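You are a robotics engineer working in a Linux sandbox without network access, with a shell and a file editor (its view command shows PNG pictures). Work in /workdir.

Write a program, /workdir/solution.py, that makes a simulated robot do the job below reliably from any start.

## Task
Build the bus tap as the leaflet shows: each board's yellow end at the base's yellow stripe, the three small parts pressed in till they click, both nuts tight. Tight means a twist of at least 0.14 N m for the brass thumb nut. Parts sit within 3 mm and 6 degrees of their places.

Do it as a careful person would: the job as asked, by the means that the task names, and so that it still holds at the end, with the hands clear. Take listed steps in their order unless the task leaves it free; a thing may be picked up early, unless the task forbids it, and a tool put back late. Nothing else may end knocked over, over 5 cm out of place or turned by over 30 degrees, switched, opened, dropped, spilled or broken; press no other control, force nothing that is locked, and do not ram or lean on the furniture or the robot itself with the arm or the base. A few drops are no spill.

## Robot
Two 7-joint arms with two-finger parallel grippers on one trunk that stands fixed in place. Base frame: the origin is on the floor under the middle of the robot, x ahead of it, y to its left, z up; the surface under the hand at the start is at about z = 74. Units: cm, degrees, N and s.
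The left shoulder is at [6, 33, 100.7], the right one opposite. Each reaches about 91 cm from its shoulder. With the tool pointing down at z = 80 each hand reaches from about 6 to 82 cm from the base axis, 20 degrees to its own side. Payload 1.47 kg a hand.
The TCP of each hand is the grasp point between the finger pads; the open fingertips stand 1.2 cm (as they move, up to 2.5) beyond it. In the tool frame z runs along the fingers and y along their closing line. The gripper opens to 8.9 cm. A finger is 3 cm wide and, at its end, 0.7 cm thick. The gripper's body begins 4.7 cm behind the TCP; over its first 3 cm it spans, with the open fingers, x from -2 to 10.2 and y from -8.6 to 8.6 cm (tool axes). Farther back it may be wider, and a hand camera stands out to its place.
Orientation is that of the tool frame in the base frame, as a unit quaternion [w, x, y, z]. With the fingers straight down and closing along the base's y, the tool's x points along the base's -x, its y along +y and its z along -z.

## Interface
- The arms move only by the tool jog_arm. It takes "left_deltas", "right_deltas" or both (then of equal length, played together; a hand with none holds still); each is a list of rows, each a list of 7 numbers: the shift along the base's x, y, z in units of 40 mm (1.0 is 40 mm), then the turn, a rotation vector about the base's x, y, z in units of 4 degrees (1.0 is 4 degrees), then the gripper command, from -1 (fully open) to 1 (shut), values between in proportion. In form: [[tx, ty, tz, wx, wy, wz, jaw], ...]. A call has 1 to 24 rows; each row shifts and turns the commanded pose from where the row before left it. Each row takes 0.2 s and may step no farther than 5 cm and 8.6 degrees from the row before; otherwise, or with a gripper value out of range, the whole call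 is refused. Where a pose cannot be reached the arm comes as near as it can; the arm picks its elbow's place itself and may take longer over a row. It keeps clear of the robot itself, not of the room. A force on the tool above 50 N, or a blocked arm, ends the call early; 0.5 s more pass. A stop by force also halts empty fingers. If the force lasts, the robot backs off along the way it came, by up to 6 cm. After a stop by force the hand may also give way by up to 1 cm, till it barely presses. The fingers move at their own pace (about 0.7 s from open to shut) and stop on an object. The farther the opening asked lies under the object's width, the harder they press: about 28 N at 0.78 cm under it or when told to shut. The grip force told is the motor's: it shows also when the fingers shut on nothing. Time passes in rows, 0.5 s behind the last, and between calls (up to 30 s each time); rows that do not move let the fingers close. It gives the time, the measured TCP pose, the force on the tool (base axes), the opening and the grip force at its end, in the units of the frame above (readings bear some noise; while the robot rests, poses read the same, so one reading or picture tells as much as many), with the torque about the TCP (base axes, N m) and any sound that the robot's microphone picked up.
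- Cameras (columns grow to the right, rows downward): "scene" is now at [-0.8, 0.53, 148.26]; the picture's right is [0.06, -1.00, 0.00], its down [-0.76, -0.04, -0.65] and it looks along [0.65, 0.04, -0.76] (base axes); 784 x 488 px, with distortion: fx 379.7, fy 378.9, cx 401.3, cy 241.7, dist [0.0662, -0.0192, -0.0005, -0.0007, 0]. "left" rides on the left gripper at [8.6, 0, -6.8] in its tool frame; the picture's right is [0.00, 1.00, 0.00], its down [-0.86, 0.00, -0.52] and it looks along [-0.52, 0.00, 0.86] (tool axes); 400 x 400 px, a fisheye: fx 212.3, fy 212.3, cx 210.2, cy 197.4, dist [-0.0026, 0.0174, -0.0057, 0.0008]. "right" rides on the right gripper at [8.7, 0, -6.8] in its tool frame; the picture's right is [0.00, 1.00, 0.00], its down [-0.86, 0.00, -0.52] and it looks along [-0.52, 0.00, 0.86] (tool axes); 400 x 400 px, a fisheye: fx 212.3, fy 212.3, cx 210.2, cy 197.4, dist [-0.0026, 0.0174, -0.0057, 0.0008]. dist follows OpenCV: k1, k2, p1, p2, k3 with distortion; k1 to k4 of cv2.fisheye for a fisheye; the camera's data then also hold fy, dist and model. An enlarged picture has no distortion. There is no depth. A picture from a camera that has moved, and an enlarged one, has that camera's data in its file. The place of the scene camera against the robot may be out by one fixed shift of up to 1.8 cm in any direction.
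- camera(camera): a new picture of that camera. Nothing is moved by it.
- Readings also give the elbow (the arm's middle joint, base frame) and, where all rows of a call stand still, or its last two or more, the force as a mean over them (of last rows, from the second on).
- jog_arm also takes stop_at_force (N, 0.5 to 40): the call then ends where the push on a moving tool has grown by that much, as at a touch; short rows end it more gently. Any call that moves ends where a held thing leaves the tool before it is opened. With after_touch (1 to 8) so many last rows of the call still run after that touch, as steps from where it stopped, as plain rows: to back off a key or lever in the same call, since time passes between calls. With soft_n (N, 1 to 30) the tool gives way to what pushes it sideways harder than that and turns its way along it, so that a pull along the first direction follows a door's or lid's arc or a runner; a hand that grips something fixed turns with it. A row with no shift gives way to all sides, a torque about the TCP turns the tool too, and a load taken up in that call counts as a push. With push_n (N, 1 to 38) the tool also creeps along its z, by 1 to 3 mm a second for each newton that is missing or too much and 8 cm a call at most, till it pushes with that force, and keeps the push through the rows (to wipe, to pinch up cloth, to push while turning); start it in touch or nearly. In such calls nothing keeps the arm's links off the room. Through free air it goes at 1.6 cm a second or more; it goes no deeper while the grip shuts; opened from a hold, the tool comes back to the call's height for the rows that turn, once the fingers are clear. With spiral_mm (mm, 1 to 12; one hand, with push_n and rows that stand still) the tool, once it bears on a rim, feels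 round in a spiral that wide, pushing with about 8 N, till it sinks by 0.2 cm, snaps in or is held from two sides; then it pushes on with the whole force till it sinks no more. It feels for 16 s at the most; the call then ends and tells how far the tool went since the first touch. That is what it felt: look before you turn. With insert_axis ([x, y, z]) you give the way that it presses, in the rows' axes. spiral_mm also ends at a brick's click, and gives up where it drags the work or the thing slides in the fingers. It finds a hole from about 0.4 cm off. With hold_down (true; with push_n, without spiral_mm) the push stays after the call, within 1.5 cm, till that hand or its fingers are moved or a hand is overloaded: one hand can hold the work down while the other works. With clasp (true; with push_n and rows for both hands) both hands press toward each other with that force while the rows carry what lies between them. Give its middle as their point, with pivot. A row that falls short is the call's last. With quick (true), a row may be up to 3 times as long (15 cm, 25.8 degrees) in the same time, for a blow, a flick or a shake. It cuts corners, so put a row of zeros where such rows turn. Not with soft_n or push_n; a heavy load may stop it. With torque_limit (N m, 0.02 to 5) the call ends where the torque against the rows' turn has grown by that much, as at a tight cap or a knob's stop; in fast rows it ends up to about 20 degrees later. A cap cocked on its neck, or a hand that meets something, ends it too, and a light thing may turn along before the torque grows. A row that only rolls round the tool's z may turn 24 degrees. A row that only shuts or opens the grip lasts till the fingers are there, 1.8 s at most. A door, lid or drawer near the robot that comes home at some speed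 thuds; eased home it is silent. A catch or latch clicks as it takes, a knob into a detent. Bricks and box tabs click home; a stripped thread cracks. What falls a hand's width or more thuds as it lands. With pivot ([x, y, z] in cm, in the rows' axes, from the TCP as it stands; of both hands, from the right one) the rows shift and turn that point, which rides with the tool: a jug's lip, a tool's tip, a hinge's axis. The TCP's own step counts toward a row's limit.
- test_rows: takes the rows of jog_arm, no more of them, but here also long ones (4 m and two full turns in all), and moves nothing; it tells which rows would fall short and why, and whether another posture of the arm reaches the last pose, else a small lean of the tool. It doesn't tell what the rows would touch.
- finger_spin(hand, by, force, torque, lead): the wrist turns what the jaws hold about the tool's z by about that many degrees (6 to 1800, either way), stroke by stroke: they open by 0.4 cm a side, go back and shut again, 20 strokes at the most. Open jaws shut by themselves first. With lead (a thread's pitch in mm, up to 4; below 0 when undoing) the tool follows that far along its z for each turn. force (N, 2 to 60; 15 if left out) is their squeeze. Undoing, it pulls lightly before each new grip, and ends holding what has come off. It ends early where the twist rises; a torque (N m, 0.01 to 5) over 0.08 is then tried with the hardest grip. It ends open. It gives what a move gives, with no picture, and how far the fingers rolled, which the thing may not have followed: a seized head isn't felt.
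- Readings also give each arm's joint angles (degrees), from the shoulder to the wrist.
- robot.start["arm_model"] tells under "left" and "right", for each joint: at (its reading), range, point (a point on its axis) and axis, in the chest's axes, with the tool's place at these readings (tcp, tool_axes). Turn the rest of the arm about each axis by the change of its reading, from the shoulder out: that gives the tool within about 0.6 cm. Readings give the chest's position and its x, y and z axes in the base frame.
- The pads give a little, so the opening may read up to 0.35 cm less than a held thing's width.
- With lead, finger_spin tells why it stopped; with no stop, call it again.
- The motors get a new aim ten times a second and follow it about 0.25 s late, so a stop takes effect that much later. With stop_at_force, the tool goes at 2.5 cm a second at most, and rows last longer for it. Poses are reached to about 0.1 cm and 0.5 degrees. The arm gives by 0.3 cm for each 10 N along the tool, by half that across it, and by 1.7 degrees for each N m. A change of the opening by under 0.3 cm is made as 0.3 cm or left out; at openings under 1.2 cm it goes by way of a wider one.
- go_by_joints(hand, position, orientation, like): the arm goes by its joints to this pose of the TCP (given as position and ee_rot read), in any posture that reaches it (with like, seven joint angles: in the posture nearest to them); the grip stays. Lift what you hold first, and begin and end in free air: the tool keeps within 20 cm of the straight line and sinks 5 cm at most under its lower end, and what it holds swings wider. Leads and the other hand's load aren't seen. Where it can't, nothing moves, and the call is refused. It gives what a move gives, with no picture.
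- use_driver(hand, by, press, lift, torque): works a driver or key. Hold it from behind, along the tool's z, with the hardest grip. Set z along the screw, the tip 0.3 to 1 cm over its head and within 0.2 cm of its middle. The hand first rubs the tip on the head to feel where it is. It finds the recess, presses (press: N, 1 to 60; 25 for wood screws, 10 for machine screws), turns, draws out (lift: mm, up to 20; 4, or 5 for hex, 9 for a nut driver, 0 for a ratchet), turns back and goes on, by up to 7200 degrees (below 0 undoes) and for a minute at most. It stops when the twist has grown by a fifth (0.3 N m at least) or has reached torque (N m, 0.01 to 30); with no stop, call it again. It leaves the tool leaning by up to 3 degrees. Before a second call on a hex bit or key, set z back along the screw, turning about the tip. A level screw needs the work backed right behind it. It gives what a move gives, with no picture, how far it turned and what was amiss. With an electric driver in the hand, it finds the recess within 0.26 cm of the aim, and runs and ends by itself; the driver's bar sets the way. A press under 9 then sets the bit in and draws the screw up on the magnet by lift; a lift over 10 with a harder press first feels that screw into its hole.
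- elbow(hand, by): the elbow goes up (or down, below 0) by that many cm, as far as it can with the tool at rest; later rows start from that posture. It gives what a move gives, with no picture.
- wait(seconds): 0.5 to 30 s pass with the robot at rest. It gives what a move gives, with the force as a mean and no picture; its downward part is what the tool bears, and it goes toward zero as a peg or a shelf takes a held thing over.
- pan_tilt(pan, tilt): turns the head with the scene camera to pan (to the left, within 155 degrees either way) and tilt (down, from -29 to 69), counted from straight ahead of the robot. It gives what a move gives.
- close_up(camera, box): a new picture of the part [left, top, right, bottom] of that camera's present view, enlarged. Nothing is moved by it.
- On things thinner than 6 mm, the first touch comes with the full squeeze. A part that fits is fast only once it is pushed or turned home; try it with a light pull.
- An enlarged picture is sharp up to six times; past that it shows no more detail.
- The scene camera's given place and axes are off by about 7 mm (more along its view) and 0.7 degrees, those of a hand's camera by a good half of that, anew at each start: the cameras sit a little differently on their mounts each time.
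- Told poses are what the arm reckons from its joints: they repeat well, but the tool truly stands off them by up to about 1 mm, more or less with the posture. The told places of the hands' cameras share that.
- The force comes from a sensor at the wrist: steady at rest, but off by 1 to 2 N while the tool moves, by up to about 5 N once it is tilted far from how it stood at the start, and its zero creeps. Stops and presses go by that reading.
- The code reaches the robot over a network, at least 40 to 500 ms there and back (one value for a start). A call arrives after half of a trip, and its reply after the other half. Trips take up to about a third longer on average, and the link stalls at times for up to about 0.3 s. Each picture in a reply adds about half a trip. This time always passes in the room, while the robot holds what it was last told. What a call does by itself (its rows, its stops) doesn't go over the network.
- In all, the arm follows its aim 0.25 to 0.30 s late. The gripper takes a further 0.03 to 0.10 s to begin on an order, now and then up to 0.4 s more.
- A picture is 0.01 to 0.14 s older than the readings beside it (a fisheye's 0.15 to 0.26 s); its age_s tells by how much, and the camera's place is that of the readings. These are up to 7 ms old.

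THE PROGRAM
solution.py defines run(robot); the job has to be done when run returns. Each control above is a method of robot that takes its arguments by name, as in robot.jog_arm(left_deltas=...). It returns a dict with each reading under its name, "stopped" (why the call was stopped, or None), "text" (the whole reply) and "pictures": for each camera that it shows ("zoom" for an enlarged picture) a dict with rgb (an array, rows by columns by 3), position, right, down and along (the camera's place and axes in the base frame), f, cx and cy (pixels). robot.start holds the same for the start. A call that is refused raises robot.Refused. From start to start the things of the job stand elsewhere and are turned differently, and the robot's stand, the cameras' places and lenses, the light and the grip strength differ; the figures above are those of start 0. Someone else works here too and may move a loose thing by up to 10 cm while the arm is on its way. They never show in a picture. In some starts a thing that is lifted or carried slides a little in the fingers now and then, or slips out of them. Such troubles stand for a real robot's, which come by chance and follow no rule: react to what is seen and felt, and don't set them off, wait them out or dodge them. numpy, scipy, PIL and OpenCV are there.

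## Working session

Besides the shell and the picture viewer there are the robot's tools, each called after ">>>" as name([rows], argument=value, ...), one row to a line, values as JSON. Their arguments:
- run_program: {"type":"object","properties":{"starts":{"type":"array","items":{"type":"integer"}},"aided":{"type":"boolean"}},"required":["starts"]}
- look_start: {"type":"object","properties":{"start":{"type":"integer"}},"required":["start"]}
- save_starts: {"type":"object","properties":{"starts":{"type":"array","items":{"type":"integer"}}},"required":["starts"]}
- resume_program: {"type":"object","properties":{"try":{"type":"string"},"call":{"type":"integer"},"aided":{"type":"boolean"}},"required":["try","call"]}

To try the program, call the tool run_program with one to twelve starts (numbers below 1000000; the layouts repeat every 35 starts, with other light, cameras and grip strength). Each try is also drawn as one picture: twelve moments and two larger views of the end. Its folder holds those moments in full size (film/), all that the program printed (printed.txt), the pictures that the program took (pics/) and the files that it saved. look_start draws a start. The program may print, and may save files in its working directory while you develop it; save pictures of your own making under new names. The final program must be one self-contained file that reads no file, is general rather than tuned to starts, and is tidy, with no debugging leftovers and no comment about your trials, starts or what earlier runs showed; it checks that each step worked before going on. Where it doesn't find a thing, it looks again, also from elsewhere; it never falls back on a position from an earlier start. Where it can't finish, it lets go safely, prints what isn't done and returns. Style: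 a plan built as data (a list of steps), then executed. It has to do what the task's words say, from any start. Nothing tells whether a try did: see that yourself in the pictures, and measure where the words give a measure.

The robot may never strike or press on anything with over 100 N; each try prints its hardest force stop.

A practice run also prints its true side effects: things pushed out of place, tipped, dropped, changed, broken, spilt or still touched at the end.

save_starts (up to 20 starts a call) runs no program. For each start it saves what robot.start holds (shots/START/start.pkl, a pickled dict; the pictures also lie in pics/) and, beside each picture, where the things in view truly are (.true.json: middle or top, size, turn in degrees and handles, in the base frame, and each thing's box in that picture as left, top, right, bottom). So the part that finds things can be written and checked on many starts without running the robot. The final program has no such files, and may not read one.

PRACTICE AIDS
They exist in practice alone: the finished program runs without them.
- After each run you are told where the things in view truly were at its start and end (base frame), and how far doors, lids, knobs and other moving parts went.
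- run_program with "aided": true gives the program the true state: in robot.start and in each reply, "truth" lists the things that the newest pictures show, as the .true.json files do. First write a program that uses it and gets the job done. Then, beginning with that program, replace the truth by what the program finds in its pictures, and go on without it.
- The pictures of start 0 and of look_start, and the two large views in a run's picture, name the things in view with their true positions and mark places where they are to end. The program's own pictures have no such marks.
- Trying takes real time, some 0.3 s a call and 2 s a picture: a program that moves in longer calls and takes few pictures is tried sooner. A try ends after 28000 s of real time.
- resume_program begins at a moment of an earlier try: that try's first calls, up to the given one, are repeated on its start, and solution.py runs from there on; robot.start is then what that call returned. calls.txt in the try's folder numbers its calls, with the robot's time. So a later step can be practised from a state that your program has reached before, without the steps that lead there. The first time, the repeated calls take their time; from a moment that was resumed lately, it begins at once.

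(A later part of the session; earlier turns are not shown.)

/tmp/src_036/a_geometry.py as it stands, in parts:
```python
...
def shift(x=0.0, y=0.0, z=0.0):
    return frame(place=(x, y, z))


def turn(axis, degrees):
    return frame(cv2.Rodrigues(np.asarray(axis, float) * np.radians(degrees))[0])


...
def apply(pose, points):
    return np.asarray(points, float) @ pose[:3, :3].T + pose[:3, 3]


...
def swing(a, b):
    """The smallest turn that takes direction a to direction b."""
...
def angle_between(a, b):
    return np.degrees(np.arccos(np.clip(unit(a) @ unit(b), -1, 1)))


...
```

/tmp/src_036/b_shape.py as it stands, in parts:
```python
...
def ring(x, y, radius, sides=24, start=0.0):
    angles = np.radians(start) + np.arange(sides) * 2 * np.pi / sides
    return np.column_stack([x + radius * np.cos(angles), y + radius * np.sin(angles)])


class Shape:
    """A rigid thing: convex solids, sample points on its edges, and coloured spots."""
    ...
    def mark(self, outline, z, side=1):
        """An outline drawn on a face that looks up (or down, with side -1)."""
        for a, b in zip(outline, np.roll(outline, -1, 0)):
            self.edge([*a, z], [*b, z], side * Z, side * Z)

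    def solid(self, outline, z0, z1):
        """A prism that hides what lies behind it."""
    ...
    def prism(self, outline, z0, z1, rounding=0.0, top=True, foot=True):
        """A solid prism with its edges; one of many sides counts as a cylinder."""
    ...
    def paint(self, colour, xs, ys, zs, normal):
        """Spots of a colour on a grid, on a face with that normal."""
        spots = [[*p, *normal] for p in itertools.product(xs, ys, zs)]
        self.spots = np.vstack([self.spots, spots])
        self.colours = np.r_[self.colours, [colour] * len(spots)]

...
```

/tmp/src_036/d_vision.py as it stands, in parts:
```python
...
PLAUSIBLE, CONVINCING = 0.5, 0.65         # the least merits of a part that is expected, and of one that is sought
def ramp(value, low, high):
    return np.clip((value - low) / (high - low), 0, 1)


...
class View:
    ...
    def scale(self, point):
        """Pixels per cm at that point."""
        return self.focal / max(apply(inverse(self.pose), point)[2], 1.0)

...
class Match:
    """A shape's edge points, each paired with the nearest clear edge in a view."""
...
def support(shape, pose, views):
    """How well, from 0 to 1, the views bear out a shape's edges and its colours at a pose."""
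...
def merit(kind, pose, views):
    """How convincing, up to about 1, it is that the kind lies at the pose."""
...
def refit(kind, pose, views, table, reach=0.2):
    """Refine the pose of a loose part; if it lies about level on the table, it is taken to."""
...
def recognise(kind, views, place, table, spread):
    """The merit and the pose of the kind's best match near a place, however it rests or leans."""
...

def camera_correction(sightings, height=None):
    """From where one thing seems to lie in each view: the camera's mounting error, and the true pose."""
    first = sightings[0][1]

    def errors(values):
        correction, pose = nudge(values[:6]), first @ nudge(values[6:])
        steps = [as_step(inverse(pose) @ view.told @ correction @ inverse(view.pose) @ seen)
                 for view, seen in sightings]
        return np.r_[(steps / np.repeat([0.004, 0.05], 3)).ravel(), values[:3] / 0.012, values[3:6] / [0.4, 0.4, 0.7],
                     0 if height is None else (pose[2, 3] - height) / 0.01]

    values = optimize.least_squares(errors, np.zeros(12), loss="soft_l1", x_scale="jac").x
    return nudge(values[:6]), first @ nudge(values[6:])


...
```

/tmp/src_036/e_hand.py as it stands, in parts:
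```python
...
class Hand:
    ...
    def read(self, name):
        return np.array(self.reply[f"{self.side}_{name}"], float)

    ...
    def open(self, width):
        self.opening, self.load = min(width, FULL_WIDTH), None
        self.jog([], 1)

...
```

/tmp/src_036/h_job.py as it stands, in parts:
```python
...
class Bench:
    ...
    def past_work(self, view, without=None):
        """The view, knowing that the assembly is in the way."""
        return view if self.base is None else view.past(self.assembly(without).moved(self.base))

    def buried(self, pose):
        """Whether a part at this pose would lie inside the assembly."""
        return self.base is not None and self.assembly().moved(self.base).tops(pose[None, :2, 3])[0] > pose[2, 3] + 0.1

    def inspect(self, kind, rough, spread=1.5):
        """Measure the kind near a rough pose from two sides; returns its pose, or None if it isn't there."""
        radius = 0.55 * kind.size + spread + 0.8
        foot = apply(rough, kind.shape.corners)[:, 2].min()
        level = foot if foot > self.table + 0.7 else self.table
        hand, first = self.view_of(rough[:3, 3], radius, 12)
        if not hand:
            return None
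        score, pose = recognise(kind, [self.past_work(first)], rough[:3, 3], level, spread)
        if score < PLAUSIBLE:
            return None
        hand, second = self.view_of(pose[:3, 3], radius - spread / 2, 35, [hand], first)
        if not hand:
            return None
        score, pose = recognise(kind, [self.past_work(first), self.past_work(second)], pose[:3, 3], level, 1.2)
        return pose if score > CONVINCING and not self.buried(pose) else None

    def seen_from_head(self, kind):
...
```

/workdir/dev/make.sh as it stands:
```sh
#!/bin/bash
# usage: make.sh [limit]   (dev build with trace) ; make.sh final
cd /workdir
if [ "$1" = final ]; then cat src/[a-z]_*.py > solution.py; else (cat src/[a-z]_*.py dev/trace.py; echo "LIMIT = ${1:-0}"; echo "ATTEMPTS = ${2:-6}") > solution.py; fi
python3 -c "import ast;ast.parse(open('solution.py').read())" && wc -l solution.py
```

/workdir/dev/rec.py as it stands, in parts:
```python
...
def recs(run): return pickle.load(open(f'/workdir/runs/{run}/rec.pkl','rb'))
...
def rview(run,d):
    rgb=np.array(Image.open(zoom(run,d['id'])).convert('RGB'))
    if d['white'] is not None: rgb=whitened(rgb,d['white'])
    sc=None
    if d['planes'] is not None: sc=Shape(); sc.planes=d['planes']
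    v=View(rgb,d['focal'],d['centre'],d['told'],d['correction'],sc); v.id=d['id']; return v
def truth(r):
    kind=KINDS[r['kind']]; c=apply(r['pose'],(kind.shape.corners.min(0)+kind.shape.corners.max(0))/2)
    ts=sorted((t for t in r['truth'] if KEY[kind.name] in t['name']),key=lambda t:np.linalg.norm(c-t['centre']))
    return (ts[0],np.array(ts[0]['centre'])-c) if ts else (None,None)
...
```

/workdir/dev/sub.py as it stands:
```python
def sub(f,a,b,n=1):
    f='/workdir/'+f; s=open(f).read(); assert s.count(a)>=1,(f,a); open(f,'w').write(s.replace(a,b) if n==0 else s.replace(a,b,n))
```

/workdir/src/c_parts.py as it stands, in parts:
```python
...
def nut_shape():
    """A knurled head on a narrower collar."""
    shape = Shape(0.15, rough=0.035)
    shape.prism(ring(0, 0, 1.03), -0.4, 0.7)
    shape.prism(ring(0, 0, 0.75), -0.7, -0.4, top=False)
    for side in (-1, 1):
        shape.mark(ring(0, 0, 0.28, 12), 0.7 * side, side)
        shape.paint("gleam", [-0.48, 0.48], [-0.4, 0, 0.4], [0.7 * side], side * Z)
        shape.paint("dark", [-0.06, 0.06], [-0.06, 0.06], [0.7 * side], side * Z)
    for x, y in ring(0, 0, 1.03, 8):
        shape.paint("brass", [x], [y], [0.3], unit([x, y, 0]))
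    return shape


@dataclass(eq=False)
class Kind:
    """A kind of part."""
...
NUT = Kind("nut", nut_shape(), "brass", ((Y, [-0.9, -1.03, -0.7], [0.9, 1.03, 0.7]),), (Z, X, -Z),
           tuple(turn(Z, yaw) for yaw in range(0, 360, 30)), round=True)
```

```bash
cd /workdir; python3 - <<'EOF'
exec(open('/workdir/dev/sub.py').read())
sub('src/c_parts.py','''    shape.prism(ring(0, 0, 0.75), -0.7, -0.4, top=False)
    for side in (-1, 1):
        shape.mark(ring(0, 0, 0.28, 12), 0.7 * side, side)
''','''    shape.prism(ring(0, 0, 0.72), -0.7, -0.4, top=False)
    for side, hole in ((-1, 0.34), (1, 0.28)):
        shape.mark(ring(0, 0, hole, 12), 0.7 * side, side)
''')
EOF
cat > /tmp/n5.py <<'EOF'
exec(open('/workdir/dev/rec.py').read())
import os
R=Shape(0.15,0.035); R.solid(ring(0,0,.1,8),0,.1); R.mark(ring(0,0,0.72),1.0)
def tell(p,views):
    out=[]
    for v in views:
        slack = max(1.2, 0.035 * v.scale(p[:3, 3])); m=Match(v,R,p,3*slack)
        out.append(np.mean(ramp(m.weights, 0.1, 0.3) / (1 + (m.offsets / slack) ** 4)))
    return np.round(out,2)
for run in sorted(os.listdir('runs')):
    if run[:3] not in ('033','035','036','037') : continue
    for r in recs(run):
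        if r['what']=='recognise' and r['kind']=='nut' and len(r['views'])==2:
            t,d=truth(r)
            tilt=t['tilt'] if t and np.linalg.norm(d)<1 else None
            if run=='037_start32' and r['call'] in (96,108): tilt=180
            if tilt not in (0,180): continue
            views=[rview(run,d) for d in r['views']]
            head=apply(r['pose'],[0,0,0.15]) if run[:3]!='033' else r['pose'][:3,3]+[0,0,.15]
            ps=[refit(NUT,shift(*head)@swing(up,Z)@shift(z=-0.15),views,r['table'],0.26) for up in (Z,-Z)]
            ms=[merit(NUT,p,views) for p in ps]
            print(run,r['call'],tilt,np.round(ms,2),'margin %.2f'%((ms[0]-ms[1])*(1 if tilt==0 else -1)),'sunk',[round(float(r['table']+.7-p[2,3]),2) for p in ps],tell(ps[0],views))
EOF
python3 /tmp/n5.py
```

```text
033_start110 527 0 [0.9 0.7] margin 0.20 sunk [-0.08, -0.36] [0.07 0.  ]
033_start110 565 0 [0.9 0.7] margin 0.20 sunk [-0.1, -0.38] [0.1  0.02]
033_start110 584 0 [0.91 0.71] margin 0.20 sunk [-0.09, -0.37] [0.18 0.01]
033_start111 725 0 [0.9  0.66] margin 0.24 sunk [-0.33, -0.68] [0.02 0.02]
033_start111 769 0 [0.76 0.56] margin 0.19 sunk [-0.57, -0.88] [0.23 0.01]
033_start111 811 0 [0.72 0.58] margin 0.13 sunk [-0.45, -0.73] [0.13 0.03]
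033_start111 828 0 [0.83 0.59] margin 0.24 sunk [-0.33, -0.64] [0.   0.01]
033_start111 883 0 [0.91 0.6 ] margin 0.31 sunk [-0.04, -0.28] [0.04 0.01]
033_start111 984 0 [0.9 0.6] margin 0.30 sunk [0.0, -0.21] [0.01 0.01]
033_start115 498 0 [0.9  0.66] margin 0.24 sunk [-0.22, -0.53] [0.03 0.  ]
033_start115 549 0 [0.93 0.7 ] margin 0.23 sunk [-0.21, -0.51] [0.01 0.  ]
033_start116 556 0 [0.89 0.68] margin 0.21 sunk [-0.16, -0.47] [0.04 0.  ]
033_start116 580 0 [0.91 0.7 ] margin 0.21 sunk [-0.33, -0.64] [0.05 0.01]
033_start116 623 0 [0.89 0.68] margin 0.21 sunk [-0.2, -0.52] [0.04 0.09]
033_start117 603 0 [0.89 0.68] margin 0.21 sunk [-0.18, -0.48] [0.   0.01]
033_start117 647 0 [0.88 0.67] margin 0.21 sunk [-0.01, -0.31] [0.01 0.01]
033_start117 674 0 [0.87 0.68] margin 0.20 sunk [-0.2, -0.51] [0. 0.]
033_start118 529 0 [0.91 0.68] margin 0.23 sunk [-0.2, -0.5] [0.06 0.02]
033_start118 560 0 [0.89 0.68] margin 0.21 sunk [-0.21, -0.53] [0. 0.]
033_start118 613 0 [0.92 0.71] margin 0.21 sunk [-0.2, -0.51] [0.14 0.  ]
033_start120 498 0 [0.9  0.65] margin 0.25 sunk [-0.15, -0.46] [0.  0.2]
033_start120 523 0 [0.87 0.64] margin 0.22 sunk [0.06, -0.22] [0. 0.]
033_start120 568 0 [0.91 0.69] margin 0.22 sunk [-0.19, -0.5] [0.17 0.01]
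033_start120 598 0 [0.87 0.65] margin 0.22 sunk [-0.0, -0.29] [0.   0.02]
033_start128 575 0 [0.89 0.7 ] margin 0.19 sunk [-0.13, -0.44] [0.2  0.01]
033_start128 621 0 [0.9 0.7] margin 0.20 sunk [-0.2, -0.51] [0.05 0.01]
033_start129 560 0 [0.75 0.48] margin 0.27 sunk [-0.26, -0.71] [0. 0.]
033_start129 571 0 [0.9  0.69] margin 0.21 sunk [-0.24, -0.56] [0.02 0.01]
033_start129 624 0 [0.89 0.68] margin 0.21 sunk [-0.14, -0.45] [0.   0.01]
033_start131 577 0 [0.9  0.69] margin 0.21 sunk [-0.18, -0.48] [0.09 0.01]
033_start131 621 0 [0.89 0.69] margin 0.20 sunk [-0.17, -0.48] [0.08 0.  ]
035_start27 47 0 [0.89 0.68] margin 0.21 sunk [-0.2, -0.53] [0.2 0. ]
035_start27 91 0 [0.88 0.67] margin 0.21 sunk [-0.23, -0.54] [0.06 0.  ]
035_start27 118 0 [0.88 0.67] margin 0.22 sunk [-0.31, -0.63] [0.11 0.  ]
036_start19 47 0 [0.9 0.7] margin 0.20 sunk [-0.21, -0.51] [0.14 0.03]
036_start19 78 180 [0.75 0.85] margin 0.10 sunk [0.3, 0.04] [0.77 0.97]
036_start19 90 180 [0.8  0.87] margin 0.07 sunk [0.28, -0.01] [0.95 0.97]
036_start19 114 180 [0.8  0.86] margin 0.07 sunk [0.26, -0.03] [0.96 0.96]
036_start19 135 180 [0.77 0.85] margin 0.08 sunk [0.32, 0.04] [0.92 0.98]
036_start19 146 0 [0.86 0.64] margin 0.22 sunk [-0.26, -0.58] [0.   0.01]
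036_start19 192 180 [0.78 0.87] margin 0.09 sunk [0.33, 0.04] [0.96 0.96]
036_start19 202 0 [0.88 0.65] margin 0.23 sunk [-0.18, -0.49] [0. 0.]
036_start19 264 180 [0.77 0.87] margin 0.10 sunk [0.33, 0.04] [0.96 0.97]
036_start19 275 0 [0.89 0.65] margin 0.24 sunk [-0.2, -0.51] [0. 0.]
036_start31 48 0 [0.91 0.69] margin 0.23 sunk [-0.16, -0.47] [0.15 0.01]
036_start31 135 0 [0.84 0.64] margin 0.21 sunk [0.1, -0.19] [0. 0.]
036_start32 48 0 [0.89 0.69] margin 0.20 sunk [-0.1, -0.41] [0.16 0.01]
036_start32 70 0 [0.91 0.71] margin 0.21 sunk [-0.13, -0.43] [0.04 0.01]
036_start32 147 180 [0.84 0.9 ] margin 0.06 sunk [0.37, 0.07] [0.93 0.95]
036_start32 157 180 [0.82 0.9 ] margin 0.08 sunk [0.41, 0.09] [0.94 0.98]
036_start32 181 180 [0.81 0.89] margin 0.08 sunk [0.39, 0.08] [0.97 0.95]
036_start32 205 180 [0.8 0.9] margin 0.10 sunk [0.45, 0.13] [0.96 0.97]
036_start32 216 0 [0.89 0.7 ] margin 0.19 sunk [-0.07, -0.35] [0.13 0.  ]
036_start32 242 180 [0.84 0.92] margin 0.08 sunk [0.33, 0.04] [0.95 0.95]
036_start32 252 0 [0.88 0.67] margin 0.20 sunk [-0.05, -0.33] [0.08 0.  ]
036_start32 289 180 [0.84 0.91] margin 0.07 sunk [0.35, 0.06] [0.95 0.97]
036_start32 301 0 [0.87 0.66] margin 0.21 sunk [-0.07, -0.34] [0.08 0.  ]
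036_start32 384 0 [0.81 0.61] margin 0.20 sunk [-0.11, -0.42] [0.   0.01]
036_start32 426 180 [0.82 0.91] margin 0.09 sunk [0.36, 0.07] [0.97 0.94]
036_start32 441 180 [0.74 0.83] margin 0.09 sunk [0.36, 0.07] [0.96 0.86]
037_start19 47 0 [0.91 0.7 ] margin 0.21 sunk [-0.15, -0.45] [0.02 0.  ]
037_start19 96 180 [0.78 0.84] margin 0.06 sunk [0.32, 0.03] [0.94 0.93]
037_start19 107 180 [0.83 0.88] margin 0.06 sunk [0.35, 0.07] [0.95 0.93]
037_start19 153 0 [0.83 0.62] margin 0.21 sunk [0.08, -0.21] [0.   0.01]
037_start28 45 0 [0.89 0.69] margin 0.21 sunk [-0.1, -0.4] [0.08 0.  ]
037_start28 92 180 [0.76 0.84] margin 0.08 sunk [0.19, -0.1] [0.95 0.89]
037_start28 104 180 [0.8  0.83] margin 0.03 sunk [0.31, 0.02] [0.96 0.46]
037_start32 48 0 [0.88 0.69] margin 0.19 sunk [-0.1, -0.41] [0.12 0.03]
037_start32 96 180 [0.82 0.86] margin 0.04 sunk [0.41, 0.11] [0.85 0.44]
037_start32 108 180 [0.85 0.86] margin 0.01 sunk [0.3, 0.03] [0.96 0.55]
```

```bash
cd /workdir; python3 - <<'EOF'
exec(open('/workdir/dev/sub.py').read())
sub('src/c_parts.py','''@dataclass(eq=False)
class Kind:''','''def collar_shape():
    """The rim of a nut's collar alone."""
    shape = Shape(0.15, rough=0.035)
    shape.mark(ring(0, 0, 0.72), -0.7, -1)
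    shape.paint("gleam", [-0.48, 0.48], [0], [-0.7], -Z)
    return shape


@dataclass(eq=False)
class Kind:''')
sub('src/d_vision.py','''def camera_correction(''','''def by_collar(pose, views):
    """A nut's pose, turned over if the collar shows at the other end of its head."""
    over = pose @ shift(z=0.3) @ turn(X, 180)
    return over if support(collar_shape(), over, views)[0] > 0.4 else pose


def camera_correction(''')
sub('src/h_job.py','''        score, pose = recognise(kind, [self.past_work(first), self.past_work(second)], pose[:3, 3], level, 1.2)
        return pose if score > CONVINCING and not self.buried(pose) else None
''','''        views = [self.past_work(first), self.past_work(second)]
        score, pose = recognise(kind, views, pose[:3, 3], level, 1.2)
        if score < CONVINCING or self.buried(pose):
            return None
        return by_collar(pose, views) if kind is NUT else pose
''')
EOF
cat > /tmp/n6.py <<'EOF'
exec(open('/workdir/dev/rec.py').read())
import os
for run in sorted(os.listdir('runs')):
    if run[:3] not in ('033','035','036','037') : continue
    out=[]
    for r in recs(run):
        if r['what']=='recognise' and r['kind']=='nut' and len(r['views'])==2:
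            t,d=truth(r)
            tilt=t['tilt'] if t and np.linalg.norm(d)<1 else None
            if run=='037_start32' and r['call'] in (96,108): tilt=180
            if tilt is None: continue
            views=[rview(run,d) for d in r['views']]
            sc,p=recognise(NUT,views,r['place'],r['table'],r['spread'])
            c=support(collar_shape(),p@shift(z=.3)@turn(X,180),views)[0]
            q=by_collar(p,views)
            got=angle_between(q[:3,2],Z)
            out.append(f"{r['call']}:{tilt}/{got:.0f} m{sc:.2f} c{c:.2f}"+(' <<<<<<' if abs(got-tilt)>20 else ''))
    print(run,' | '.join(out),flush=True)
EOF
time python3 /tmp/n6.py
```

```text
033_start110 527:0/0 m0.89 c0.04 | 565:0/0 m0.91 c0.05 | 584:0/0 m0.91 c0.10
033_start111 725:0/0 m0.89 c0.02 | 769:0/0 m0.75 c0.10 | 811:0/0 m0.73 c0.04 | 828:0/0 m0.83 c0.01 | 883:0/0 m0.72 c0.00 | 984:0/0 m0.90 c0.01
033_start115 498:0/0 m0.90 c0.01 | 549:0/0 m0.92 c0.01
033_start116 556:0/0 m0.90 c0.01 | 580:0/0 m0.91 c0.04 | 623:0/0 m0.89 c0.06
033_start117 603:0/0 m0.89 c0.00 | 647:0/0 m0.88 c0.01 | 674:0/0 m0.88 c0.00
033_start118 529:0/0 m0.91 c0.02 | 560:0/0 m0.88 c0.01 | 613:0/0 m0.92 c0.07
033_start120 498:0/0 m0.90 c0.10 | 523:0/0 m0.87 c0.00 | 568:0/0 m0.90 c0.06 | 598:0/0 m0.86 c0.01
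033_start124 
033_start125 
033_start128 575:0/0 m0.90 c0.07 | 621:0/0 m0.91 c0.03
033_start129 560:0/0 m0.75 c0.00 | 571:0/0 m0.90 c0.01 | 624:0/0 m0.89 c0.00
033_start131 577:0/0 m0.89 c0.06 | 621:0/0 m0.90 c0.07
035_start27 47:0/0 m0.89 c0.14 | 73:90/90 m0.95 c0.00 | 91:0/0 m0.90 c0.02 | 118:0/0 m0.89 c0.03 | 140:90/90 m0.84 c0.00
035_start28 
035_start29 
036_start19 47:0/0 m0.91 c0.08 | 78:180/180 m0.86 c0.00 | 90:180/180 m0.87 c0.00 | 114:180/180 m0.86 c0.00 | 135:180/180 m0.84 c0.00 | 146:0/0 m0.87 c0.01 | 192:180/180 m0.87 c0.00 | 202:0/0 m0.87 c0.00 | 264:180/180 m0.85 c0.00 | 275:0/0 m0.89 c0.00
036_start31 48:0/0 m0.91 c0.10 | 77:90/90 m0.94 c0.00 | 88:90/90 m0.88 c0.00 | 111:90/90 m0.94 c0.00 | 135:0/0 m0.86 c0.00
036_start32 48:0/0 m0.89 c0.09 | 70:0/0 m0.92 c0.01 | 94:90/90 m0.89 c0.00 | 120:90/90 m0.90 c0.00 | 147:180/180 m0.90 c0.00 | 157:180/180 m0.90 c0.00 | 181:180/180 m0.90 c0.00 | 205:180/180 m0.91 c0.00 | 216:0/0 m0.89 c0.08 | 242:180/180 m0.92 c0.00 | 252:0/0 m0.87 c0.04 | 289:180/180 m0.91 c0.00 | 301:0/0 m0.87 c0.04 | 384:0/0 m0.82 c0.00 | 426:180/180 m0.92 c0.00 | 441:180/180 m0.83 c0.00
036_start33 
037_start19 47:0/0 m0.91 c0.01 | 71:90/90 m0.84 c0.00 | 96:180/180 m0.84 c0.00 | 107:180/180 m0.89 c0.00 | 130:90/90 m0.92 c0.00 | 153:0/0 m0.84 c0.00
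037_start27 
037_start28 45:0/0 m0.89 c0.04 | 69:90/90 m0.94 c0.00 | 92:180/180 m0.84 c0.00 | 104:180/180 m0.83 c0.00
037_start32 48:0/0 m0.90 c0.07 | 73:90/90 m0.94 c0.00 | 96:180/180 m0.86 c0.00 | 108:180/180 m0.86 c0.00
real	0m48.867s
user	0m48.764s
sys	0m0.363s
```

```bash
cd /workdir; dev/make.sh final; cat > dev/lint.py <<'EOF'
import ast,re,collections
src=open('/workdir/solution.py').read(); tree=ast.parse(src)
words=collections.Counter(re.findall(r'[A-Za-z_]\w*',re.sub(r'""".*?"""|#[^\n]*','',src,flags=re.S)))
for n in ast.walk(tree):
    names=[]
    if isinstance(n,(ast.FunctionDef,ast.ClassDef)): names=[n.name]
    elif isinstance(n,ast.Name) and isinstance(n.ctx,ast.Store): names=[n.id]
    elif isinstance(n,ast.Attribute) and isinstance(n.ctx,ast.Store): names=[n.attr]
    elif isinstance(n,ast.alias): names=[n.asname or n.name]
    for x in names:
        if words[x]<2 and x not in('run','_') and not x.startswith('__'): print('once',x,n.lineno)
    if isinstance(n,ast.FunctionDef):
        used={m.id for m in ast.walk(n) if isinstance(m,ast.Name) and isinstance(m.ctx,ast.Load)}
        for a in n.args.args:
            if a.arg not in used and a.arg!='self': print('unused arg',n.name,a.arg)
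        for m in ast.walk(n):
            if isinstance(m,ast.Name) and isinstance(m.ctx,ast.Store) and m.id not in used and m.id!='_': print('unused local',n.name,m.id,m.lineno)
for i,l in enumerate(src.splitlines(),1):
    if len(l)>120: print('long',i,len(l))
    if l!=l.rstrip(): print('trailing',i)
EOF
python3 dev/lint.py; grep -n -i -E "start [0-9]|trial|debug|earlier run|TODO" solution.py
```

```text
1999 solution.py
once row 712
once letter 712
```

```bash
cd /workdir; cp -r src /tmp/src_038; dev/make.sh 0 10
```

```text
2096 solution.py
```

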